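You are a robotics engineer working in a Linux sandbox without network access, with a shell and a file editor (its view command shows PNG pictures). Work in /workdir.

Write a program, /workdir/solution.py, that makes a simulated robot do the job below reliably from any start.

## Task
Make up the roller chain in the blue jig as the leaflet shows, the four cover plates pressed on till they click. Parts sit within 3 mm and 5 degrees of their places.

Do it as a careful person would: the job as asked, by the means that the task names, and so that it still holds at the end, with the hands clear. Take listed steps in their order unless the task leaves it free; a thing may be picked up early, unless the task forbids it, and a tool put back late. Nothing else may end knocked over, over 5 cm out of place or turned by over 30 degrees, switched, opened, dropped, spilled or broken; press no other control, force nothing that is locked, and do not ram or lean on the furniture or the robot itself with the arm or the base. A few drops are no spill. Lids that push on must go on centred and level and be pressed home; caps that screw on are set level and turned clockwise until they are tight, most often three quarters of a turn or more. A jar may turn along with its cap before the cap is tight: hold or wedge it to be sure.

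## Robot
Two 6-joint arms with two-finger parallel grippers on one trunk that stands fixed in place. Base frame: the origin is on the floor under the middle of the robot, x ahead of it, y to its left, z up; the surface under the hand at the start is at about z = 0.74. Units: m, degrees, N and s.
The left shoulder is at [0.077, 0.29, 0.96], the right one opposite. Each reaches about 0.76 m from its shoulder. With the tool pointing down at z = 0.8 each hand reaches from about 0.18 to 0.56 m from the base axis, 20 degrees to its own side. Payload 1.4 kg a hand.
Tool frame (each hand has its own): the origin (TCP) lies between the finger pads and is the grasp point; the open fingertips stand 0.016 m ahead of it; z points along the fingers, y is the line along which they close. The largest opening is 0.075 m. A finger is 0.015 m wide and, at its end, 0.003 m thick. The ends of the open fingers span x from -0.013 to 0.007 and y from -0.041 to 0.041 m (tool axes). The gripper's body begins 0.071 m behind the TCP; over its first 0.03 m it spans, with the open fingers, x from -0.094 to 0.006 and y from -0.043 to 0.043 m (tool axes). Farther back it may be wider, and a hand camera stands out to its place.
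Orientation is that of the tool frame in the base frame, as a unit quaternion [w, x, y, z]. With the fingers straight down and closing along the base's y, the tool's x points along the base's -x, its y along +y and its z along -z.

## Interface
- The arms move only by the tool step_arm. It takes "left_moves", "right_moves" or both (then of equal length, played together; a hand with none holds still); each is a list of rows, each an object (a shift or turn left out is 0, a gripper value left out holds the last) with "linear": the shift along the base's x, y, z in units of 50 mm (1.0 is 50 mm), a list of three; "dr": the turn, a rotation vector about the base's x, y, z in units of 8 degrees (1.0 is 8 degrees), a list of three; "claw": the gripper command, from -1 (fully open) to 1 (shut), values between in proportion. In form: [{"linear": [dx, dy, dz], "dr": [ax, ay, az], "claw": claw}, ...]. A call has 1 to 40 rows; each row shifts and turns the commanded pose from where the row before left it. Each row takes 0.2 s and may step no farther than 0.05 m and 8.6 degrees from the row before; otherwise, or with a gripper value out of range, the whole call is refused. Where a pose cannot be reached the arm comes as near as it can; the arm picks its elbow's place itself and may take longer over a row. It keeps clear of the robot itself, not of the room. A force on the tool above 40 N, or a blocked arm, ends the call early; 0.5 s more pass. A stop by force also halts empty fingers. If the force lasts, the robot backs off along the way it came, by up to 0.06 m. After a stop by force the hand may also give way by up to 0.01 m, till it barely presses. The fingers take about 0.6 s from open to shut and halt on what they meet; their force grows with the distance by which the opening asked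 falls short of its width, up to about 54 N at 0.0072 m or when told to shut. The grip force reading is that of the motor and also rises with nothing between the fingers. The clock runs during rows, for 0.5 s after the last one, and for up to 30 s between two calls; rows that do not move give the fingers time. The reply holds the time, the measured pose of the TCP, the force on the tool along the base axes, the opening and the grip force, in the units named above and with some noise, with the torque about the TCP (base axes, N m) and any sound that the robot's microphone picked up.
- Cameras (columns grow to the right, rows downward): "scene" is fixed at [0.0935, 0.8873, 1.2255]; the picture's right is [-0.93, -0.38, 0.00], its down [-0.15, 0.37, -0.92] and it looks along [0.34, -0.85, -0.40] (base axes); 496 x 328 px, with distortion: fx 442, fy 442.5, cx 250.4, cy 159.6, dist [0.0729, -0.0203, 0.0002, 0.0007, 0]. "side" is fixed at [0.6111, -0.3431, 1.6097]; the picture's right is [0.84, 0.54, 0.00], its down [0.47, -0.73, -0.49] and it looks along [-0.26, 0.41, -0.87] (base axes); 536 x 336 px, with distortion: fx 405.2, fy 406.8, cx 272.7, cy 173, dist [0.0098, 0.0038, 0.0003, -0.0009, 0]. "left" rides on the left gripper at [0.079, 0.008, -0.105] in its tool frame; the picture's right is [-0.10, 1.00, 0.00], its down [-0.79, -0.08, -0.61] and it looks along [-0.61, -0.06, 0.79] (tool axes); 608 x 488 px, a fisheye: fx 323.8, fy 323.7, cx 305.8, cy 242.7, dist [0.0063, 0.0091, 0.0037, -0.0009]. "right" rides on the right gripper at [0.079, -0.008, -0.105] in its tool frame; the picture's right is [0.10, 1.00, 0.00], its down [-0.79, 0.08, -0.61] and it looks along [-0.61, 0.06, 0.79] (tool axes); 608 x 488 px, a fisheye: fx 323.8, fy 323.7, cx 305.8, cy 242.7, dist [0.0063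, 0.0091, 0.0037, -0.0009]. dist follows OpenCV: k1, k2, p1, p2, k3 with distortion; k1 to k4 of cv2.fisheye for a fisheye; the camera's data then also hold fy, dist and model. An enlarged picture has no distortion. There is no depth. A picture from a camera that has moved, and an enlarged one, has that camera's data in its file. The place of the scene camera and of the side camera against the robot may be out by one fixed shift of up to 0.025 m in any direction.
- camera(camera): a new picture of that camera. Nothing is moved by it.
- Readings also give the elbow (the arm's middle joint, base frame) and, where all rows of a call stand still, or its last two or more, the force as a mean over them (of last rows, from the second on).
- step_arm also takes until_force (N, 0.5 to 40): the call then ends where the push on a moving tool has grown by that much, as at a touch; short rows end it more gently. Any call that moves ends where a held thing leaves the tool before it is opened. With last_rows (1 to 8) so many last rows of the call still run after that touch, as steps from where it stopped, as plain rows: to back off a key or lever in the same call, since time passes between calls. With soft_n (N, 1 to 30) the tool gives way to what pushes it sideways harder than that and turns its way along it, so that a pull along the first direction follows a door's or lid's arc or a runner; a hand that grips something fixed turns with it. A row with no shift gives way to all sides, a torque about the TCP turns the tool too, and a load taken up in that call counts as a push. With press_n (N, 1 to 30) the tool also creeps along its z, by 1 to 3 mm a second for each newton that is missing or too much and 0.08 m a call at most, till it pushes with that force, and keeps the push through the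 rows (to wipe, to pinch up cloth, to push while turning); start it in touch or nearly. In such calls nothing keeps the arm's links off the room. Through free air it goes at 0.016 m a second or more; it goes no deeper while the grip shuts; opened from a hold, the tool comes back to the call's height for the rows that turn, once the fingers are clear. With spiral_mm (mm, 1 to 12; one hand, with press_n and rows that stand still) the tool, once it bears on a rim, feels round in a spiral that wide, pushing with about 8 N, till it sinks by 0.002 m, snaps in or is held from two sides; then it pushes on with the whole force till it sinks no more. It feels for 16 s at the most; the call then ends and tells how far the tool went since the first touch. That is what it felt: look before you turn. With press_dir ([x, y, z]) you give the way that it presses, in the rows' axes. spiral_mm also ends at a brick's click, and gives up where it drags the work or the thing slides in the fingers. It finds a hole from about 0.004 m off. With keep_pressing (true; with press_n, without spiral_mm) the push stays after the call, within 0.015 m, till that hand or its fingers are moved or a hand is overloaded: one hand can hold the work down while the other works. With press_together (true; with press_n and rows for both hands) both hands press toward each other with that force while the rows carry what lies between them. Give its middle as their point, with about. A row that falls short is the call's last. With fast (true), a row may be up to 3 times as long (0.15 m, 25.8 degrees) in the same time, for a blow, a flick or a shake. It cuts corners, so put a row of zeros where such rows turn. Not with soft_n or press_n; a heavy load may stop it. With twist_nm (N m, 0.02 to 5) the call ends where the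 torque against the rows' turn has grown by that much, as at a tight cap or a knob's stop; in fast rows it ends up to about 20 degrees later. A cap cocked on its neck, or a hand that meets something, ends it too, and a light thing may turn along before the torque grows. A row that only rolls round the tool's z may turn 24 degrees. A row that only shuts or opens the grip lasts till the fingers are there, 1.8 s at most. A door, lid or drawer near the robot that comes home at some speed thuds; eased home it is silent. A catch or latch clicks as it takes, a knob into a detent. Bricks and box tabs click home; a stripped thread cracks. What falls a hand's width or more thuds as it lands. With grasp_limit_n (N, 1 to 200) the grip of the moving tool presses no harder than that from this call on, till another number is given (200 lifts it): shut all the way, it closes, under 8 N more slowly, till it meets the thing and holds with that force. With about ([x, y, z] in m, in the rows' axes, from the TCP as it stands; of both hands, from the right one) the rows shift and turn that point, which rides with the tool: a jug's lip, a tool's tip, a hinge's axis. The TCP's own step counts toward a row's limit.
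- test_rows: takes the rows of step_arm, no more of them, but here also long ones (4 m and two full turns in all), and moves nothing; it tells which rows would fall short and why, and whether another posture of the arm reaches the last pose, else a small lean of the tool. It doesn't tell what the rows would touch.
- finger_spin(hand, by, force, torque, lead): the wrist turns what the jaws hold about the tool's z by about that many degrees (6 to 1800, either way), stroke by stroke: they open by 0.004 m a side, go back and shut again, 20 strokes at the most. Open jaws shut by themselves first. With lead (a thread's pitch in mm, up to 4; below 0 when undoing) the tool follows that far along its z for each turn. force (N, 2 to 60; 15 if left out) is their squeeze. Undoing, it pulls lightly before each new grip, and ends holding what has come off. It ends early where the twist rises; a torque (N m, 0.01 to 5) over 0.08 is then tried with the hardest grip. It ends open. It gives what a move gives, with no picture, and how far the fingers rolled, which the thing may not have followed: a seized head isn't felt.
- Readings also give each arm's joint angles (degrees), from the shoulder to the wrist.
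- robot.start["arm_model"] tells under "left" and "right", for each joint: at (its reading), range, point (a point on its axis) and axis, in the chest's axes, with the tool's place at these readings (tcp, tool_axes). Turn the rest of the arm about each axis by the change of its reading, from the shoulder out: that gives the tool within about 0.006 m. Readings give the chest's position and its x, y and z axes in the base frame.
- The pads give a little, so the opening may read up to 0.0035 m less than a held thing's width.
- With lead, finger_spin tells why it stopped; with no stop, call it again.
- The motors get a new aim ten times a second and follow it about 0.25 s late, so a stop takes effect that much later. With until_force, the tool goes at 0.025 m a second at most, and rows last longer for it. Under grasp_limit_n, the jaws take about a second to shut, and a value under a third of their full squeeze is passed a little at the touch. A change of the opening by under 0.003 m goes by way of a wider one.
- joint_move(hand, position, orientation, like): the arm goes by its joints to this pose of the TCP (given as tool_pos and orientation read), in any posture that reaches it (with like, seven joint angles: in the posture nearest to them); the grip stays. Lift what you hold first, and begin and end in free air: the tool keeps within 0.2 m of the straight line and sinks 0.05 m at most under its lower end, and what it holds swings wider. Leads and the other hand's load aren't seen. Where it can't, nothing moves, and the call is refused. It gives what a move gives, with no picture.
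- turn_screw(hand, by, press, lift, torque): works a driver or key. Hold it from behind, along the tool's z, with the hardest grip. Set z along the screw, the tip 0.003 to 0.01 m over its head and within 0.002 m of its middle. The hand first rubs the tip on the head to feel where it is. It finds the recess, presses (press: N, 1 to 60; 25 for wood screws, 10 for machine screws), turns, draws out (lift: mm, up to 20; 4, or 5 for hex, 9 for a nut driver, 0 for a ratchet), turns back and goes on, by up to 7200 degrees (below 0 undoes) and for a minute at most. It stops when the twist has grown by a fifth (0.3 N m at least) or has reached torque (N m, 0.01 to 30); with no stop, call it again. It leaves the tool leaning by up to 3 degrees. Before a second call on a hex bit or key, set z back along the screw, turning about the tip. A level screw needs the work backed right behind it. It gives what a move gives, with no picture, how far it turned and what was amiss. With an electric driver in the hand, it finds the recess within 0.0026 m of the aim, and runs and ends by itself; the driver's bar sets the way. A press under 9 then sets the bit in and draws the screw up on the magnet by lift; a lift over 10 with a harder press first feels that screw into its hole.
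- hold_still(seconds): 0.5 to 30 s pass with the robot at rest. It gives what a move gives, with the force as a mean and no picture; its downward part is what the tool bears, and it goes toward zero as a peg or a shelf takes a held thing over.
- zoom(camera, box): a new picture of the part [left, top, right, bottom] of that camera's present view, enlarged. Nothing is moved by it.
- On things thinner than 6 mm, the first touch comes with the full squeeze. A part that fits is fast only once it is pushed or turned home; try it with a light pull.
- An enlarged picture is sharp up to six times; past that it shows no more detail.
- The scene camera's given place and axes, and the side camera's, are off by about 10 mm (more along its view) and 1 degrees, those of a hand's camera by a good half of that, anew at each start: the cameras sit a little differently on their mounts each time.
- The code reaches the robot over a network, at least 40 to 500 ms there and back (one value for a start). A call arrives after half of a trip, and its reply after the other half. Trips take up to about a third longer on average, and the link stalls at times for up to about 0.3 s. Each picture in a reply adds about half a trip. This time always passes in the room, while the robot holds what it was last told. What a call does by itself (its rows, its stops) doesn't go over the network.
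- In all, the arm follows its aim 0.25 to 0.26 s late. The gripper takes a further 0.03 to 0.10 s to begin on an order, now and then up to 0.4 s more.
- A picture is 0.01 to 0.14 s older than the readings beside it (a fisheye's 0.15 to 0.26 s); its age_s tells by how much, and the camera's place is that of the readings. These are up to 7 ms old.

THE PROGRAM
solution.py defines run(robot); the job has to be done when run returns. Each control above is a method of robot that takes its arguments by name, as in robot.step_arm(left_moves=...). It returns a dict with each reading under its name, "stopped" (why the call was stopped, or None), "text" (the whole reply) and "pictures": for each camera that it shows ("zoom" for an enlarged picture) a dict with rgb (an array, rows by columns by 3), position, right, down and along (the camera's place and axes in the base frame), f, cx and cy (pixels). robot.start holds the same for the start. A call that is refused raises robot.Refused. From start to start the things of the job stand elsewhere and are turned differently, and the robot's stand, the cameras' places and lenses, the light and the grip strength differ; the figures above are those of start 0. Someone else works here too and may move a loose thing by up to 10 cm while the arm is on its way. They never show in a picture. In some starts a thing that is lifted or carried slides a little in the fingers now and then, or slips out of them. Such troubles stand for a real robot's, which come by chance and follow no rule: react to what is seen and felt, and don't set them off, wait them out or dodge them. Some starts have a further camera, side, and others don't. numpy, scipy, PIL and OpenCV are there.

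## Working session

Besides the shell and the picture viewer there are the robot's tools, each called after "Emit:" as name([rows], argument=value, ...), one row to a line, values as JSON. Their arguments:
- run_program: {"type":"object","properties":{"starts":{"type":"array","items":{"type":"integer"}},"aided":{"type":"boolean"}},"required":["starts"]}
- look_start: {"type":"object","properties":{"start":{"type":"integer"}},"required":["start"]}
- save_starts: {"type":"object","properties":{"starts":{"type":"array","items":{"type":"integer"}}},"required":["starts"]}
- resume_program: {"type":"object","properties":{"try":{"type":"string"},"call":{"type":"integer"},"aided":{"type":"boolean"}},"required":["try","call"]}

Start 0 reads:
time: 0.0
left_tool_pos: [0.3051, 0.136, 0.9584]
left_orientation: [0.002, 0.002, 1.0, 0.001]
left_contact_force: [-0.4, 0.1, -0.4]
left_wrist_torque: [-0.01, 0.0, 0.02]
left_gripper_width: 0.075
left_grasp_force: 0.1
left_joint angles: [29.7, 13.2, 0.0, 94.7, 72.0, 90.2, 29.5]
left_elbow: [0.1308, 0.259, 1.2157]
right_tool_pos: [0.3062, -0.1336, 0.9585]
right_orientation: [0.002, -0.002, 1.0, 0.0]
right_contact_force: [0.6, 0.0, 0.6]
right_wrist_torque: [-0.02, -0.01, -0.01]
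right_gripper_width: 0.0749
right_grasp_force: 0.1
right_joint angles: [29.9, 13.7, 0.0, 94.0, 72.1, 90.1, 29.7]
right_elbow: [0.1307, -0.2607, 1.2187]
chest position: [-0.0002, -0.0001, 0.96]
chest axes: [[1.0, -0.0004, 0.0], [0.0004, 1.0, 0.0], [0.0, 0.0, 1.0]]
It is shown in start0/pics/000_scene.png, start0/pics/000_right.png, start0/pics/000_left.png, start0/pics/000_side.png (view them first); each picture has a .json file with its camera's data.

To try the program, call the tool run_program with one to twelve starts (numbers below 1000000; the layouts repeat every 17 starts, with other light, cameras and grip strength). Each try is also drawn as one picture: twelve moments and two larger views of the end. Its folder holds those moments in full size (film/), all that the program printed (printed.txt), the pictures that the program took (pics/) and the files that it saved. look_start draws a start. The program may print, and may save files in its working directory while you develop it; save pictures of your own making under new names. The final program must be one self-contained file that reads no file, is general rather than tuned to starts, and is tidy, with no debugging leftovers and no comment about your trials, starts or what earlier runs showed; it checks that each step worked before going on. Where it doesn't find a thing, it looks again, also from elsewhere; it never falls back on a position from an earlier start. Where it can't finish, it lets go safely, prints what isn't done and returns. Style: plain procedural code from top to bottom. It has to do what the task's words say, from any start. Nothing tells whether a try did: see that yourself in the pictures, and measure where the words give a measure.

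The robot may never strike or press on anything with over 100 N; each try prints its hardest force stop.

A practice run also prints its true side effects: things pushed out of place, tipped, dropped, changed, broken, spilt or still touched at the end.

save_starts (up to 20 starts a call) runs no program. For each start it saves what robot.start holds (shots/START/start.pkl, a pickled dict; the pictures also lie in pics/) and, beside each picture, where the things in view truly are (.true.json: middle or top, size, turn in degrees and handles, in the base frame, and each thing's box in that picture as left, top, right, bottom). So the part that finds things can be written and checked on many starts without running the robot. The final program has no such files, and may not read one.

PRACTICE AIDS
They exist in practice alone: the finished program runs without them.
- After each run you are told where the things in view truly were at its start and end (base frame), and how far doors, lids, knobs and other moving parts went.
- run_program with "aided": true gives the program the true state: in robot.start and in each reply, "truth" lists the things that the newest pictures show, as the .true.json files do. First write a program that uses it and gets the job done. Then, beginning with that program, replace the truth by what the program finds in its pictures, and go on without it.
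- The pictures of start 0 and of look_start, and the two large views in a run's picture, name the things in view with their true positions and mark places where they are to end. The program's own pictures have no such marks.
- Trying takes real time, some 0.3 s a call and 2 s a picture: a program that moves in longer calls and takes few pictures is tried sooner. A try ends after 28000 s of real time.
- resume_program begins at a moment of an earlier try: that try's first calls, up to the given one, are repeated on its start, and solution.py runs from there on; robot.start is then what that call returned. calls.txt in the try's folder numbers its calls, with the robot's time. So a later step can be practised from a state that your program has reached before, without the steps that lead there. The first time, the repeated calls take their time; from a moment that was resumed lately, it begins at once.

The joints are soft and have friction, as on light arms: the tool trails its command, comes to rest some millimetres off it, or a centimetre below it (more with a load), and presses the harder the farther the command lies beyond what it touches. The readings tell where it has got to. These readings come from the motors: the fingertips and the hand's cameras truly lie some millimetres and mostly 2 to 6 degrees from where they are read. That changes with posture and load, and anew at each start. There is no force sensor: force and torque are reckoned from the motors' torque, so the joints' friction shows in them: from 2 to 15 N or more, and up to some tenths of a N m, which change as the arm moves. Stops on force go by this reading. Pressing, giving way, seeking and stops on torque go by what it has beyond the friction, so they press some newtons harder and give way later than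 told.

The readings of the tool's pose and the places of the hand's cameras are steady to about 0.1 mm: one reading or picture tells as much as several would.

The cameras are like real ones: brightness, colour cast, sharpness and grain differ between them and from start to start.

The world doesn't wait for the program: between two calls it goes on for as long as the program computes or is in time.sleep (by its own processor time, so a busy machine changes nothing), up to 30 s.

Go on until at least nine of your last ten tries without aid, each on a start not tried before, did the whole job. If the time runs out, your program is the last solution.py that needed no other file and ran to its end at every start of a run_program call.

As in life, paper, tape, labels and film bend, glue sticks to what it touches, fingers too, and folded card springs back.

```bash
cd /workdir; ls -laR . | head -60; cat start0/pics/*.json; nproc; python3 -c "import cv2, scipy, numpy; print(cv2.__version__, scipy.__version__, numpy.__version__)"
```

```text
.:
total 16
drwxr-xr-x  4 agent agent 4096 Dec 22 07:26 .
drwxr-xr-x 22 root  root  4096 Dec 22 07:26 ..
drwxr-xr-x  2 agent agent 4096 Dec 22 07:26 pics
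drwxr-xr-x  3 agent agent 4096 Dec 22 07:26 start0

./pics:
total 8
drwxr-xr-x 2 agent agent 4096 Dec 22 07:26 .
drwxr-xr-x 4 agent agent 4096 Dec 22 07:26 ..

./start0:
total 12
drwxr-xr-x 3 agent agent 4096 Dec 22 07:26 .
drwxr-xr-x 4 agent agent 4096 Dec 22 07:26 ..
drwxr-xr-x 2 agent agent 4096 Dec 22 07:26 pics

./start0/pics:
total 1352
drwxr-xr-x 2 agent agent   4096 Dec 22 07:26 .
drwxr-xr-x 3 agent agent   4096 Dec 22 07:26 ..
-rw-r--r-- 1 agent agent    272 Jan  1  1970 000_left.json
-rw-r--r-- 1 agent agent 399972 Jan  1  1970 000_left.png
-rw-r--r-- 1 agent agent    274 Jan  1  1970 000_right.json
-rw-r--r-- 1 agent agent 401255 Jan  1  1970 000_right.png
-rw-r--r-- 1 agent agent    275 Jan  1  1970 000_scene.json
-rw-r--r-- 1 agent agent 256719 Jan  1  1970 000_scene.png
-rw-r--r-- 1 agent agent    275 Jan  1  1970 000_side.json
-rw-r--r-- 1 agent agent 297361 Jan  1  1970 000_side.png
{"position": [0.2253, 0.1453, 1.0642], "right": [0.101, 0.9949, 0.0005], "down": [0.7851, -0.08, 0.6142], "along": [0.6111, -0.0616, -0.7892], "f": 323.8, "cx": 305.8, "cy": 242.7, "fy": 323.7, "dist": [0.0063, 0.0091, 0.0037, -0.0009], "model": "fisheye", "age_s": 0.226}{"position": [0.2263, -0.1415, 1.063], "right": [-0.1011, 0.9949, -0.0023], "down": [0.7847, 0.0812, 0.6145], "along": [0.6115, 0.0604, -0.789], "f": 323.8, "cx": 305.8, "cy": 242.7, "fy": 323.7, "dist": [0.0063, 0.0091, 0.0037, -0.0009], "model": "fisheye", "age_s": 0.237}{"position": [0.0935, 0.8873, 1.2255], "right": [-0.9263, -0.3768, 0.0], "down": [-0.152, 0.3735, -0.9151], "along": [0.3448, -0.8476, -0.4033], "f": 442.0, "cx": 250.4, "cy": 159.6, "fy": 442.5, "dist": [0.0729, -0.0203, 0.0002, 0.0007, 0], "model": "radial", "age_s": 0.08}{"position": [0.6111, -0.3431, 1.6097], "right": [0.8423, 0.539, 0.0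], "down": [0.4698, -0.7342, -0.4902], "along": [-0.2642, 0.4129, -0.8716], "f": 405.2, "cx": 272.7, "cy": 173.0, "fy": 406.8, "dist": [0.0098, 0.0038, 0.0003, -0.0009, 0], "model": "radial", "age_s": 0.054}2
4.12.0 1.16.1 2.3.5
```

View /workdir/start0/pics/000_scene.png

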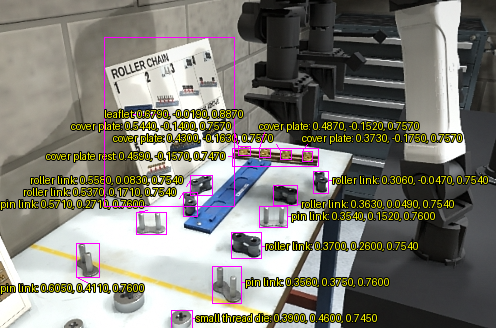

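View /workdir/start0/pics/000_right.png

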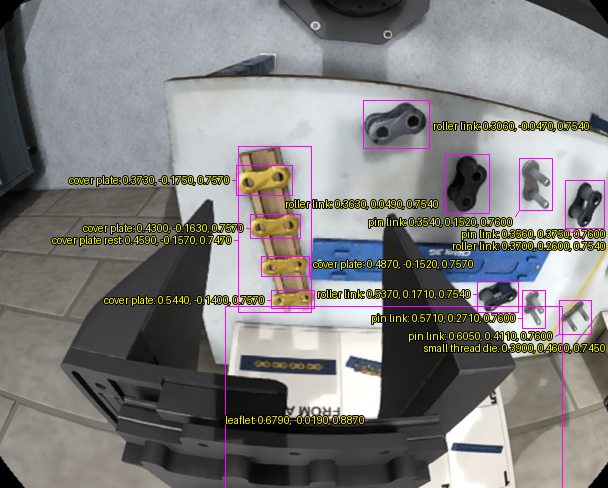

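View /workdir/start0/pics/000_left.png

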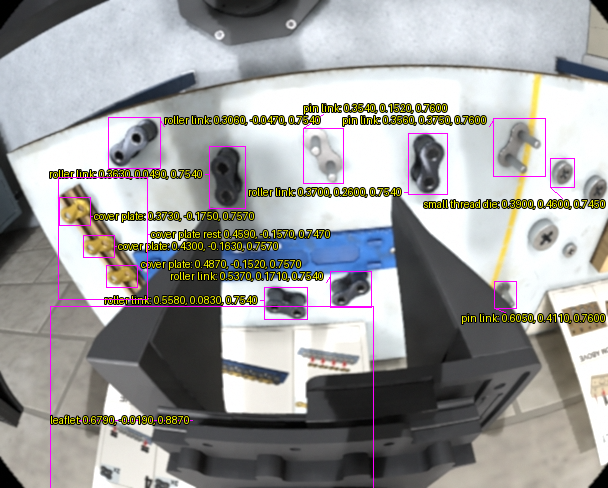

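View /workdir/start0/pics/000_side.png

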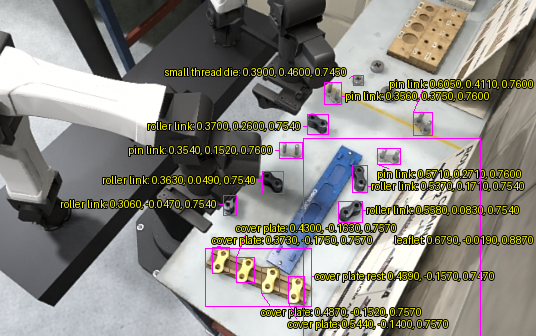

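Emit:
save_starts(starts=[0,1,2,3,4,5,6,7,8,9,10,11,12,13,14,15,16])

```text
shots/0: start.pkl, pics/000_scene.true.json, pics/000_right.true.json, pics/000_left.true.json, pics/000_side.true.json
shots/1: start.pkl, pics/000_scene.true.json, pics/000_right.true.json, pics/000_left.true.json, pics/000_side.true.json
shots/2: start.pkl, pics/000_scene.true.json, pics/000_right.true.json, pics/000_left.true.json, pics/000_side.true.json
shots/3: start.pkl, pics/000_scene.true.json, pics/000_right.true.json, pics/000_left.true.json, pics/000_side.true.json
shots/4: start.pkl, pics/000_scene.true.json, pics/000_right.true.json, pics/000_left.true.json, pics/000_side.true.json
shots/5: start.pkl, pics/000_scene.true.json, pics/000_right.true.json, pics/000_left.true.json, pics/000_side.true.json
shots/6: start.pkl, pics/000_scene.true.json, pics/000_right.true.json, pics/000_left.true.json, pics/000_side.true.json
shots/7: start.pkl, pics/000_scene.true.json, pics/000_right.true.json, pics/000_left.true.json, pics/000_side.true.json
shots/8: start.pkl, pics/000_scene.true.json, pics/000_right.true.json, pics/000_left.true.json, pics/000_side.true.json
shots/9: start.pkl, pics/000_scene.true.json, pics/000_right.true.json, pics/000_left.true.json, pics/000_side.true.json
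shots/10: start.pkl, pics/000_scene.true.json, pics/000_right.true.json, pics/000_left.true.json, pics/000_side.true.json
shots/11: start.pkl, pics/000_scene.true.json, pics/000_right.true.json, pics/000_left.true.json, pics/000_side.true.json
shots/12: start.pkl, pics/000_scene.true.json, pics/000_right.true.json, pics/000_left.true.json, pics/000_side.true.json
shots/13: start.pkl, pics/000_scene.true.json, pics/000_right.true.json, pics/000_left.true.json, pics/000_side.true.json
shots/14: start.pkl, pics/000_scene.true.json, pics/000_right.true.json, pics/000_left.true.json, pics/000_side.true.json
shots/15: start.pkl, pics/000_scene.true.json, pics/000_right.true.json, pics/000_left.true.json, pics/000_side.true.json
shots/16: start.pkl, pics/000_scene.true.json, pics/000_right.true.json, pics/000_left.true.json, pics/000_side.true.json
```

Emit:
look_start(start=1)

```text
time: 0.0
left_tool_pos: [0.3093, 0.1254, 0.9585]
left_orientation: [0.0, 0.001, 1.0, -0.003]
left_contact_force: [0.2, -0.1, 0.1]
left_wrist_torque: [0.0, -0.03, -0.02]
left_gripper_width: 0.0752
left_grasp_force: 0.1
left_joint angles: [30.7, 15.2, 0.0, 92.2, 72.5, 89.7, 30.5]
left_elbow: [0.1389, 0.2548, 1.2115]
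right_tool_pos: [0.269, -0.4568, 0.9576]
right_orientation: [-0.001, 0.001, 1.0, -0.008]
right_contact_force: [-0.3, 0.2, -0.1]
right_wrist_torque: [-0.04, 0.01, -0.01]
right_gripper_width: 0.0749
right_grasp_force: 0.1
right_joint angles: [-31.3, 5.4, 0.0, 104.0, 70.2, 90.8, -31.2]
right_elbow: [0.0955, -0.3232, 1.2231]
chest position: [0.0001, 0.0, 0.9598]
chest axes: [[1.0, -0.0004, 0.0], [0.0004, 1.0, 0.0], [0.0, 0.0, 1.0]]
pictures: runs/002_start1/pics/000_scene.png, runs/002_start1/pics/000_right.png, runs/002_start1/pics/000_left.png, runs/002_start1/pics/000_side.png
```

```bash
cd /workdir; ls . shots/0 shots/0/pics runs runs/*; cat shots/0/pics/000_side.true.json; python3 -c "
import pickle
s=pickle.load(open('shots/0/start.pkl','rb'))
for k,v in s.items():
    if k=='pictures':
        for c,p in v.items(): print(c,{a:(b.shape if a=='rgb' else b) for a,b in p.items()})
    else: print(k,repr(v))
"
```

```text
.:
pics
runs
shots
start0

runs:
002_start1

runs/002_start1:
pics

shots/0:
pics
start.pkl

shots/0/pics:
000_left.json
000_left.png
000_left.true.json
000_right.json
000_right.png
000_right.true.json
000_scene.json
000_scene.png
000_scene.true.json
000_side.json
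000_side.png
000_side.true.json
{"time_s": 0.0, "things": [{"name": "pin link", "centre": [0.571, 0.271, 0.76], "size": [0.058, 0.026, 0.039], "yaw": -156.0, "tilt": 0, "foot_top_z": [0.74, 0.779], "box": [377, 148, 400, 164]}, {"name": "pin link", "centre": [0.356, 0.375, 0.76], "size": [0.058, 0.026, 0.039], "yaw": -24.0, "tilt": 0, "foot_top_z": [0.74, 0.779], "box": [324, 82, 341, 104]}, {"name": "pin link", "centre": [0.605, 0.411, 0.76], "size": [0.058, 0.026, 0.039], "yaw": -31.0, "tilt": 0, "foot_top_z": [0.74, 0.779], "box": [413, 112, 432, 135]}, {"name": "pin link", "centre": [0.354, 0.152, 0.76], "size": [0.058, 0.026, 0.039], "yaw": 24.0, "tilt": 0, "foot_top_z": [0.74, 0.779], "box": [279, 142, 302, 158]}, {"name": "roller link", "centre": [0.37, 0.26, 0.754], "size": [0.058, 0.026, 0.029], "yaw": 175.0, "tilt": 0, "foot_top_z": [0.74, 0.769], "box": [307, 114, 328, 134]}, {"name": "roller link", "centre": [0.537, 0.171, 0.754], "size": [0.058, 0.026, 0.029], "yaw": 125.0, "tilt": 0, "foot_top_z": [0.74, 0.769], "box": [352, 165, 367, 192]}, {"name": "roller link", "centre": [0.306, -0.047, 0.754], "size": [0.058, 0.026, 0.029], "yaw": 116.0, "tilt": 0, "foot_top_z": [0.74, 0.769], "box": [223, 195, 236, 215]}, {"name": "roller link", "centre": [0.363, 0.049, 0.754], "size": [0.058, 0.026, 0.029], "yaw": -6.0, "tilt": 0, "foot_top_z": [0.74, 0.769], "box": [262, 171, 283, 193]}, {"name": "roller link", "centre": [0.558, 0.083, 0.754], "size": [0.058, 0.026, 0.029], "yaw": -116.0, "tilt": 0, "foot_top_z": [0.74, 0.769], "box": [338, 201, 362, 222]}, {"name": "cover plate", "centre": [0.373, -0.175, 0.757], "size": [0.058, 0.026, 0.004], "yaw": -77.0, "tilt": 0, "foot_top_z": [0.755, 0.758], "box": [212, 247, 229, 273]}, {"name": "cover plate", "centre": [0.43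, -0.163, 0.757], "size": [0.058, 0.026, 0.004], "yaw": -82.0, "tilt": 0, "foot_top_z": [0.755, 0.758], "box": [236, 257, 254, 282]}, {"name": "cover plate", "centre": [0.487, -0.152, 0.757], "size": [0.058, 0.026, 0.004], "yaw": -78.0, "tilt": 0, "foot_top_z": [0.755, 0.758], "box": [261, 267, 279, 293]}, {"name": "cover plate", "centre": [0.544, -0.14, 0.757], "size": [0.058, 0.026, 0.004], "yaw": -76.0, "tilt": 0, "foot_top_z": [0.755, 0.758], "box": [288, 276, 304, 303]}, {"name": "cover plate rest", "centre": [0.459, -0.157, 0.747], "size": [0.23, 0.044, 0.015], "yaw": 11.0, "tilt": 0, "foot_top_z": [0.74, 0.755], "box": [205, 248, 311, 306]}, {"name": "small thread die", "centre": [0.39, 0.46, 0.745], "size": [0.03, 0.03, 0.011], "yaw": -102.0, "tilt": 0, "foot_top_z": [0.74, 0.751], "box": [353, 75, 363, 85]}, {"name": "leaflet", "centre": [0.679, -0.019, 0.887], "size": [0.42, 0.121, 0.295], "yaw": -91.0, "tilt": 0, "foot_top_z": [0.74, 1.035], "box": [303, 138, 480, 347]}]}stopped None
text 'time: 0.0\nleft_tool_pos: [0.3051, 0.136, 0.9584]\nleft_orientation: [0.002, 0.002, 1.0, 0.001]\nleft_contact_force: [-0.4, 0.1, -0.4]\nleft_wrist_torque: [-0.01, 0.0, 0.02]\nleft_gripper_width: 0.075\nleft_grasp_force: 0.1\nleft_joint angles: [29.7, 13.2, 0.0, 94.7, 72.0, 90.2, 29.5]\nleft_elbow: [0.1308, 0.259, 1.2157]\nright_tool_pos: [0.3062, -0.1336, 0.9585]\nright_orientation: [0.002, -0.002, 1.0, 0.0]\nright_contact_force: [0.6, 0.0, 0.6]\nright_wrist_torque: [-0.02, -0.01, -0.01]\nright_gripper_width: 0.0749\nright_grasp_force: 0.1\nright_joint angles: [29.9, 13.7, 0.0, 94.0, 72.1, 90.1, 29.7]\nright_elbow: [0.1307, -0.2607, 1.2187]\nchest position: [-0.0002, -0.0001, 0.96]\nchest axes: [[1.0, -0.0004, 0.0], [0.0004, 1.0, 0.0], [0.0, 0.0, 1.0]]'
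time 0.0
left_tool_pos [0.3051, 0.136, 0.9584]
left_orientation [0.002, 0.002, 1.0, 0.001]
left_contact_force [-0.4, 0.1, -0.4]
left_wrist_torque [-0.01, 0.0, 0.02]
left_gripper_width 0.075
left_grasp_force 0.1
left_joint angles [29.7, 13.2, 0.0, 94.7, 72.0, 90.2, 29.5]
left_elbow [0.1308, 0.259, 1.2157]
right_tool_pos [0.3062, -0.1336, 0.9585]
right_orientation [0.002, -0.002, 1.0, 0.0]
right_contact_force [0.6, 0.0, 0.6]
right_wrist_torque [-0.02, -0.01, -0.01]
right_gripper_width 0.0749
right_grasp_force 0.1
right_joint angles [29.9, 13.7, 0.0, 94.0, 72.1, 90.1, 29.7]
right_elbow [0.1307, -0.2607, 1.2187]
chest position [-0.0002, -0.0001, 0.96]
chest axes [[1.0, -0.0004, 0.0], [0.0004, 1.0, 0.0], [0.0, 0.0, 1.0]]
scene {'position': array([0.0935, 0.8873, 1.2255]), 'right': array([-0.9263, -0.3768,  0.    ]), 'down': array([-0.152 ,  0.3735, -0.9151]), 'along': array([ 0.3448, -0.8476, -0.4033]), 'f': 442.0, 'cx': 250.4, 'cy': 159.6, 'fy': 442.5, 'dist': array([ 0.0729, -0.0203,  0.0002,  0.0007,  0.    ]), 'model': 'radial', 'age_s': 0.08, 'rgb': (328, 496, 3)}
right {'position': array([ 0.2263, -0.1415,  1.063 ]), 'right': array([-0.1011,  0.9949, -0.0023]), 'down': array([0.7847, 0.0812, 0.6145]), 'along': array([ 0.6115,  0.0604, -0.789 ]), 'f': 323.8, 'cx': 305.8, 'cy': 242.7, 'fy': 323.7, 'dist': array([ 0.0063,  0.0091,  0.0037, -0.0009]), 'model': 'fisheye', 'age_s': 0.237, 'rgb': (488, 608, 3)}
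left {'position': array([0.2253, 0.1453, 1.0642]), 'right': array([1.010e-01, 9.949e-01, 5.000e-04]), 'down': array([ 0.7851, -0.08  ,  0.6142]), 'along': array([ 0.6111, -0.0616, -0.7892]), 'f': 323.8, 'cx': 305.8, 'cy': 242.7, 'fy': 323.7, 'dist': array([ 0.0063,  0.0091,  0.0037, -0.0009]), 'model': 'fisheye', 'age_s': 0.226, 'rgb': (488, 608, 3)}
side {'position': array([ 0.6111, -0.3431,  1.6097]), 'right': array([0.8423, 0.539 , 0.    ]), 'down': array([ 0.4698, -0.7342, -0.4902]), 'along': array([-0.2642,  0.4129, -0.8716]), 'f': 405.2, 'cx': 272.7, 'cy': 173.0, 'fy': 406.8, 'dist': array([ 0.0098,  0.0038,  0.0003, -0.0009,  0.    ]), 'model': 'radial', 'age_s': 0.054, 'rgb': (336, 536, 3)}
arm_model {'left': {'at': [29.66, 13.22, 0.0, 94.67, 72.02, 90.18, 29.46], 'range': [[-148.0, 173.0], [-88.0, 118.0], [0.0, 0.0], [2.0, 175.0], [-88.0, 88.0], [2.0, 178.0], [-118.0, 118.0]], 'point': [[0.06, 0.3, -0.0409], [0.0774, 0.2901, 0.0], [0.0774, 0.2901, 0.0], [0.1298, 0.2602, 0.257], [0.3485, 0.1357, 0.2388], [0.3829, 0.1162, 0.1649], [0.3487, 0.1358, 0.1295]], 'axis': [[0.0, 0.0, -1.0], [0.4948, 0.869, 0.0], [0.0, 0.0, 0.0], [0.4948, 0.869, 0.0], [0.4948, 0.869, 0.0], [0.869, -0.4948, 0.0016], [-0.003, -0.002, 1.0]], 'slides': [False, False, False, False, False, False, False], 'tcp': [0.3051, 0.1362, -0.0016], 'tool_axes': [[-1.0, 0.0034, -0.003], [0.0034, 1.0, 0.002], [0.003, 0.002, -1.0]]}, 'right': {'at': [29.95, 13.69, 0.0, 94.05, 72.1, 90.1, 29.74], 'range': [[-148.0, 173.0], [-88.0, 118.0], [0.0, 0.0], [2.0, 175.0], [-88.0, 88.0], [2.0, 178.0], [-118.0, 118.0]], 'point': [[0.06, -0.3, -0.0409], [0.0773, -0.29, 0.0], [0.0773, -0.29, 0.0], [0.1315, -0.2588, 0.2565], [0.3495, -0.1332, 0.239], [0.3839, -0.1134, 0.1651], [0.3498, -0.1331, 0.1297]], 'axis': [[0.0, 0.0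, 1.0], [-0.4992, 0.8665, 0.0], [0.0, 0.0, 0.0], [-0.4992, 0.8665, 0.0], [-0.4992, 0.8665, 0.0], [-0.8665, -0.4992, -0.0028], [0.0033, -0.0002, -1.0]], 'slides': [False, False, False, False, False, False, False], 'tcp': [0.3063, -0.1333, -0.0015], 'tool_axes': [[-1.0, -0.0036, -0.0033], [-0.0036, 1.0, -0.0002], [0.0033, -0.0002, -1.0]]}}
```

View /workdir/runs/002_start1/pics/000_scene.png

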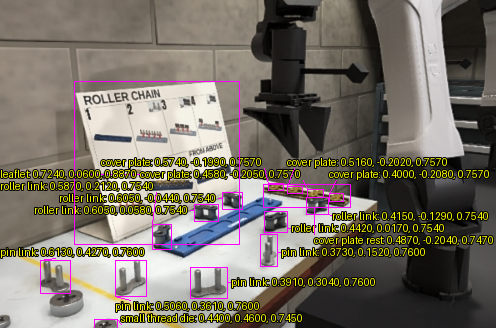

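```bash
cd /workdir; mkdir -p dev; cat > dev/mont.py <<'E'
import pickle, numpy as np, cv2, json
S=[pickle.load(open(f'shots/{i}/start.pkl','rb')) for i in range(17)]
for cam in ['scene','side','left','right']:
    ims=[]
    for i,s in enumerate(S):
        p=s['pictures'].get(cam)
        im=np.zeros((336,500,3),np.uint8) if p is None else cv2.resize(p['rgb'][:,:,::-1],(500,336) if cam in('scene','side') else (420,336))
        im=im.copy(); cv2.putText(im,str(i),(5,25),0,1,(0,0,255),2)
        ims.append(im)
    while len(ims)%4: ims.append(ims[0]*0)
    cv2.imwrite(f'dev/m_{cam}.jpg',np.vstack([np.hstack(ims[i:i+4]) for i in range(0,len(ims),4)]))
for i,s in enumerate(S):
    print(i,s['left_tool_pos'],s['right_tool_pos'],list(s['pictures']), s['pictures']['scene']['position'], s['pictures']['left']['rgb'].shape, s['pictures']['left']['f'])
    T={}
    for c in s['pictures']:
        for t in json.load(open(f'shots/{i}/pics/000_{c}.true.json'))['things']:
            T[(t['name'],tuple(t['centre']))]=t
    for n in sorted(set(k[0] for k in T)):
        print('   ',n,[ (k[1][0],k[1][1],T[k]['yaw']) for k in T if k[0]==n], [T[k]['foot_top_z'] for k in T if k[0]==n][0])
E
python3 dev/mont.py
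```

```text
0 [0.3051, 0.136, 0.9584] [0.3062, -0.1336, 0.9585] ['scene', 'right', 'left', 'side'] [0.0935 0.8873 1.2255] (488, 608, 3) 323.8
    cover plate [(0.373, -0.175, -77.0), (0.43, -0.163, -82.0), (0.487, -0.152, -78.0), (0.544, -0.14, -76.0)] [0.755, 0.758]
    cover plate rest [(0.459, -0.157, 11.0)] [0.74, 0.755]
    leaflet [(0.679, -0.019, -91.0)] [0.74, 1.035]
    pin link [(0.571, 0.271, -156.0), (0.356, 0.375, -24.0), (0.605, 0.411, -31.0), (0.354, 0.152, 24.0)] [0.74, 0.779]
    roller link [(0.37, 0.26, 175.0), (0.537, 0.171, 125.0), (0.306, -0.047, 116.0), (0.363, 0.049, -6.0), (0.558, 0.083, -116.0)] [0.74, 0.769]
    small thread die [(0.39, 0.46, -102.0)] [0.74, 0.751]
1 [0.3093, 0.1254, 0.9585] [0.269, -0.4568, 0.9576] ['scene', 'right', 'left', 'side'] [-0.0378  0.815   1.0952] (488, 608, 3) 323.8
    cover plate [(0.4, -0.208, -85.0), (0.458, -0.205, -90.0), (0.516, -0.202, -86.0), (0.574, -0.199, -84.0)] [0.755, 0.758]
    cover plate rest [(0.487, -0.204, 3.0)] [0.74, 0.755]
    leaflet [(0.724, 0.06, -90.0)] [0.74, 1.035]
    pin link [(0.373, 0.152, -64.0), (0.613, 0.427, 1.0), (0.391, 0.304, -131.0), (0.506, 0.361, -85.0)] [0.74, 0.779]
    roller link [(0.605, 0.058, 17.0), (0.415, -0.129, 67.0), (0.605, -0.044, 171.0), (0.587, 0.212, 119.0), (0.442, 0.017, 72.0)] [0.74, 0.769]
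    small thread die [(0.44, 0.46, -102.0)] [0.74, 0.751]
2 [0.3501, 0.183, 0.9582] [0.3061, -0.1323, 0.9915] ['scene', 'right', 'left', 'side'] [0.0615 0.7776 1.0367] (488, 608, 3) 323.8
    cover plate [(0.427, -0.179, -77.0), (0.484, -0.168, -82.0), (0.541, -0.157, -78.0), (0.598, -0.147, -76.0)] [0.755, 0.758]
    cover plate rest [(0.512, -0.163, 11.0)] [0.74, 0.755]
    largest thread die [(0.535, 0.455, -80.0)] [0.74, 0.758]
    pin link [(0.461, 0.048, 100.0), (0.384, 0.357, 55.0), (0.628, 0.318, 173.0), (0.526, 0.279, -65.0)] [0.74, 0.779]
    roller link [(0.534, 0.367, -90.0), (0.596, 0.149, -81.0), (0.431, -0.029, 17.0), (0.449, 0.265, 104.0), (0.597, -0.031, 159.0)] [0.74, 0.769]
    small thread die [(0.44, 0.46, -102.0)] [0.74, 0.751]
3 [0.3534, 0.1769, 0.9578] [0.2595, -0.0766, 1.0014] ['scene', 'right', 'left', 'side'] [-0.0019  0.7526  1.104 ] (488, 608, 3) 323.8
    cover plate [(0.369, -0.222, -91.0), (0.426, -0.225, -96.0), (0.484, -0.229, -92.0), (0.542, -0.232, -90.0)] [0.755, 0.758]
    cover plate rest [(0.455, -0.227, -3.0)] [0.74, 0.755]
    largest thread die [(0.535, 0.455, -80.0)] [0.74, 0.758]
    pin link [(0.398, 0.246, 26.0), (0.621, 0.087, 101.0), (0.438, 0.362, -95.0), (0.579, 0.34, 27.0)] [0.74, 0.779]
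    roller link [(0.485, 0.113, 80.0), (0.463, 0.025, 135.0), (0.541, 0.262, 163.0), (0.388, -0.136, 11.0), (0.358, 0.011, -146.0)] [0.74, 0.769]
    small thread die [(0.44, 0.46, -102.0)] [0.74, 0.751]
4 [0.32, 0.5313, 0.9575] [0.2553, -0.0945, 1.0042] ['scene', 'right', 'left', 'side'] [-0.0241 -0.965   1.3747] (488, 608, 3) 323.8
    cover plate [(0.417, -0.258, -91.0), (0.475, -0.262, -96.0), (0.533, -0.265, -92.0), (0.591, -0.268, -90.0)] [0.755, 0.758]
    large thread die [(0.415, 0.485, -91.0)] [0.74, 0.754]
    largest thread die [(0.485, 0.405, -80.0)] [0.74, 0.758]
    pin link [(0.461, 0.328, 92.0), (0.556, 0.207, 112.0), (0.558, 0.029, -149.0), (0.66, 0.254, 0.0)] [0.74, 0.779]
    roller link [(0.602, 0.325, -60.0), (0.415, 0.203, -28.0), (0.343, 0.019, 25.0), (0.391, 0.089, -85.0), (0.423, -0.108, -158.0)] [0.74, 0.769]
    small thread die [(0.39, 0.41, -102.0)] [0.74, 0.751]
5 [0.2647, 0.456, 0.9585] [0.3551, -0.1722, 0.9577] ['scene', 'right', 'left', 'side'] [-0.2088 -1.3394  1.2299] (488, 608, 3) 323.8
    cover plate [(0.379, -0.232, -74.0), (0.435, -0.219, -79.0), (0.491, -0.205, -75.0), (0.548, -0.192, -73.0)] [0.755, 0.758]
    cover plate rest [(0.463, -0.212, 14.0)] [0.74, 0.755]
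    large thread die [(0.465, 0.535, -91.0)] [0.74, 0.754]
    pin link [(0.369, 0.159, 61.0), (0.602, 0.333, 120.0), (0.424, 0.367, 30.0), (0.595, 0.146, 13.0)] [0.74, 0.779]
    roller link [(0.469, 0.233, -40.0), (0.354, 0.254, -55.0), (0.434, -0.033, -95.0), (0.617, -0.084, 74.0), (0.448, 0.06, -110.0)] [0.74, 0.769]
    small thread die [(0.44, 0.46, -102.0)] [0.74, 0.751]
6 [0.3098, 0.1233, 0.9585] [0.2622, -0.4609, 0.9847] ['scene', 'right', 'left', 'side'] [-0.1543  0.9802  1.3114] (488, 608, 3) 323.8
    cover plate [(0.427, -0.215, -83.0), (0.485, -0.21, -88.0), (0.543, -0.205, -84.0), (0.6, -0.2, -82.0)] [0.755, 0.758]
    cover plate rest [(0.514, -0.207, 5.0)] [0.74, 0.755]
    pin link [(0.664, 0.078, -95.0), (0.463, 0.375, -70.0), (0.518, 0.115, -153.0), (0.395, 0.269, -94.0)] [0.74, 0.779]
    roller link [(0.545, 0.255, 171.0), (0.463, 0.212, -69.0), (0.436, 0.039, 158.0), (0.687, -0.204, 177.0), (0.503, -0.074, 139.0)] [0.74, 0.769]
    small thread die [(0.49, 0.46, -102.0)] [0.74, 0.751]
7 [0.2919, 0.4101, 0.9552] [0.3215, -0.2288, 1.0014] ['scene', 'right', 'left', 'side'] [ 0.1872 -0.8098  1.1002] (488, 608, 3) 323.8
    cover plate [(0.444, -0.359, -83.0), (0.501, -0.354, -88.0), (0.559, -0.35, -84.0), (0.617, -0.345, -82.0)] [0.755, 0.758]
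    large thread die [(0.465, 0.385, -91.0)] [0.74, 0.754]
    largest thread die [(0.535, 0.305, -80.0)] [0.74, 0.758]
    pin link [(0.536, 0.126, 107.0), (0.613, 0.089, -133.0), (0.399, 0.245, -169.0), (0.381, -0.129, -61.0)] [0.74, 0.779]
    roller link [(0.704, 0.227, -151.0), (0.614, -0.088, 58.0), (0.391, 0.088, 18.0), (0.356, -0.384, -109.0), (0.383, -0.218, 96.0)] [0.74, 0.769]
    small thread die [(0.44, 0.31, -102.0)] [0.74, 0.751]
8 [0.2479, 0.1131, 1.0245] [0.2996, -0.1456, 1.0248] ['scene', 'right', 'left', 'side'] [0.0819 0.7666 1.1374] (488, 608, 3) 323.8
    cover plate [(0.434, -0.239, -83.0), (0.491, -0.234, -88.0), (0.549, -0.229, -84.0), (0.607, -0.224, -82.0)] [0.755, 0.758]
    cover plate rest [(0.52, -0.232, 5.0)] [0.74, 0.755]
    pin link [(0.465, 0.216, 65.0), (0.6, 0.259, 128.0), (0.786, 0.305, 112.0), (0.436, 0.308, 125.0)] [0.74, 0.779]
    roller link [(0.511, 0.069, 25.0), (0.456, -0.017, -86.0), (0.521, -0.115, 175.0), (0.65, 0.004, -87.0), (0.423, -0.125, -3.0)] [0.74, 0.769]
9 [0.3119, 0.1185, 0.9584] [0.3535, -0.175, 0.9574] ['scene', 'right', 'left', 'side'] [0.0422 0.7722 1.2311] (488, 608, 3) 323.8
    cover plate [(0.357, -0.245, -79.0), (0.414, -0.236, -84.0), (0.471, -0.227, -80.0), (0.528, -0.218, -78.0)] [0.755, 0.758]
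    cover plate rest [(0.443, -0.231, 9.0)] [0.74, 0.755]
    leaflet [(0.679, 0.0, -90.0)] [0.74, 1.035]
    pin link [(0.359, 0.265, 3.0), (0.571, 0.236, -170.0), (0.331, 0.362, 99.0), (0.537, 0.064, -110.0)] [0.74, 0.779]
    roller link [(0.608, 0.333, -164.0), (0.319, -0.017, -104.0), (0.405, 0.172, 60.0), (0.575, -0.087, -101.0), (0.656, -0.269, -103.0)] [0.74, 0.769]
    small thread die [(0.39, 0.41, -102.0)] [0.74, 0.751]
10 [0.3544, 0.1748, 0.9582] [0.3235, -0.0816, 0.9575] ['scene', 'right', 'left', 'side'] [ 0.1078 -0.722   1.0873] (488, 608, 3) 323.8
    cover plate [(0.384, -0.216, -94.0), (0.442, -0.222, -99.0), (0.5, -0.228, -95.0), (0.558, -0.233, -93.0)] [0.755, 0.758]
    cover plate rest [(0.471, -0.225, -6.0)] [0.74, 0.755]
    largest thread die [(0.535, 0.455, -80.0)] [0.74, 0.758]
    pin link [(0.568, 0.373, 37.0), (0.441, 0.299, 84.0), (0.528, 0.295, 98.0), (0.385, 0.203, 165.0)] [0.74, 0.779]
    roller link [(0.671, 0.357, -98.0), (0.623, 0.078, 112.0), (0.377, 0.047, 67.0), (0.462, 0.129, -164.0), (0.372, -0.12, 167.0)] [0.74, 0.769]
    small thread die [(0.44, 0.46, -102.0)] [0.74, 0.751]
11 [0.3351, 0.2053, 0.958] [0.2794, -0.4396, 0.9988] ['scene', 'right', 'left', 'side'] [ 0.1117 -0.833   1.0425] (488, 608, 3) 323.8
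    cover plate [(0.339, -0.223, -84.0), (0.397, -0.218, -89.0), (0.455, -0.214, -85.0), (0.512, -0.21, -83.0)] [0.755, 0.758]
    cover plate rest [(0.426, -0.216, 4.0)] [0.74, 0.755]
    largest thread die [(0.485, 0.455, -80.0)] [0.74, 0.758]
    pin link [(0.485, 0.355, -176.0), (0.318, 0.344, 53.0), (0.392, 0.394, 68.0), (0.547, 0.207, -56.0)] [0.74, 0.779]
    roller link [(0.341, -0.039, -43.0), (0.328, 0.15, -24.0), (0.43, 0.127, 103.0), (0.351, 0.246, 163.0), (0.542, -0.079, 80.0)] [0.74, 0.769]
    small thread die [(0.39, 0.46, -102.0)] [0.74, 0.751]
12 [0.3192, 0.1011, 0.958] [0.3091, -0.245, 1.018] ['scene', 'right', 'left', 'side'] [-0.0024  0.6562  1.0883] (488, 608, 3) 323.8
    cover plate [(0.379, -0.243, -108.0), (0.433, -0.263, -113.0), (0.488, -0.283, -109.0), (0.542, -0.304, -107.0)] [0.755, 0.758]
    cover plate rest [(0.461, -0.273, -20.0)] [0.74, 0.755]
    largest thread die [(0.535, 0.355, -80.0)] [0.74, 0.758]
    pin link [(0.462, 0.041, 48.0), (0.735, 0.186, 151.0), (0.365, -0.032, 129.0), (0.541, 0.193, -175.0)] [0.74, 0.779]
    roller link [(0.422, 0.152, 58.0), (0.456, -0.088, 65.0), (0.364, -0.168, 139.0), (0.595, 0.084, -72.0), (0.598, -0.124, 98.0)] [0.74, 0.769]
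    small thread die [(0.44, 0.36, -102.0)] [0.74, 0.751]
13 [0.2526, 0.4758, 0.9817] [0.2726, -0.4537, 0.957] ['scene', 'right', 'left', 'side'] [0.3565 0.8637 1.2362] (488, 608, 3) 323.8
    cover plate [(0.384, -0.235, -96.0), (0.442, -0.243, -101.0), (0.499, -0.251, -97.0), (0.557, -0.259, -95.0)] [0.755, 0.758]
    cover plate rest [(0.471, -0.247, -8.0)] [0.74, 0.755]
    large thread die [(0.465, 0.485, -91.0)] [0.74, 0.754]
    pin link [(0.478, 0.335, 92.0), (0.423, 0.323, -90.0), (0.385, 0.132, -107.0), (0.559, 0.266, 96.0)] [0.74, 0.779]
    roller link [(0.687, 0.281, 137.0), (0.595, 0.077, 28.0), (0.459, 0.056, -142.0), (0.457, -0.017, -11.0), (0.394, -0.099, 177.0)] [0.74, 0.769]
    small thread die [(0.44, 0.41, -102.0)] [0.74, 0.751]
14 [0.3091, 0.1304, 0.9802] [0.2443, -0.4831, 1.0027] ['scene', 'right', 'left', 'side'] [0.0602 0.6565 1.0628] (488, 608, 3) 323.8
    cover plate [(0.38, -0.316, -91.0), (0.438, -0.319, -96.0), (0.495, -0.322, -92.0), (0.553, -0.325, -90.0)] [0.755, 0.758]
    cover plate rest [(0.467, -0.321, -3.0)] [0.74, 0.755]
    largest thread die [(0.485, 0.355, -80.0)] [0.74, 0.758]
    pin link [(0.41, 0.256, -104.0), (0.326, 0.192, -160.0), (0.339, -0.153, 171.0), (0.542, 0.122, -85.0)] [0.74, 0.779]
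    roller link [(0.396, -0.06, -89.0), (0.563, -0.191, 98.0), (0.559, -0.002, 175.0), (0.549, -0.087, -44.0), (0.423, -0.214, -105.0)] [0.74, 0.769]
    small thread die [(0.39, 0.36, -102.0)] [0.74, 0.751]
15 [0.3039, 0.1339, 0.9577] [0.2599, -0.464, 0.9795] ['scene', 'right', 'left', 'side'] [ 0.1952 -0.858   1.0669] (488, 608, 3) 323.8
    cover plate [(0.375, -0.257, -90.0), (0.433, -0.259, -95.0), (0.491, -0.261, -91.0), (0.549, -0.263, -89.0)] [0.755, 0.758]
    cover plate rest [(0.462, -0.26, -2.0)] [0.74, 0.755]
    largest thread die [(0.485, 0.405, -80.0)] [0.74, 0.758]
    pin link [(0.547, 0.231, 124.0), (0.318, 0.336, -171.0), (0.421, 0.192, -131.0), (0.621, 0.231, -21.0)] [0.74, 0.779]
    roller link [(0.309, -0.111, 73.0), (0.338, 0.053, -71.0), (0.546, 0.02, -79.0), (0.404, 0.024, -128.0), (0.548, -0.096, -42.0)] [0.74, 0.769]
    small thread die [(0.39, 0.41, -102.0)] [0.74, 0.751]
16 [0.3069, 0.1289, 0.9838] [0.2959, -0.1493, 1.0224] ['scene', 'right', 'left', 'side'] [0.1086 0.8206 1.192 ] (488, 608, 3) 323.8
    cover plate [(0.433, -0.234, -78.0), (0.49, -0.224, -83.0), (0.548, -0.214, -79.0), (0.605, -0.204, -77.0)] [0.755, 0.758]
    cover plate rest [(0.519, -0.219, 10.0)] [0.74, 0.755]
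    leaflet [(0.677, 0.055, -89.0)] [0.74, 1.035]
    pin link [(0.334, 0.211, 110.0), (0.55, 0.072, -132.0), (0.571, 0.355, -131.0), (0.56, -0.084, -43.0)] [0.74, 0.779]
    roller link [(0.44, 0.091, -94.0), (0.548, 0.158, 99.0), (0.423, 0.198, -52.0), (0.384, 0.003, 136.0), (0.362, -0.146, -81.0)] [0.74, 0.769]
    small thread die [(0.39, 0.41, -102.0)] [0.74, 0.751]
```

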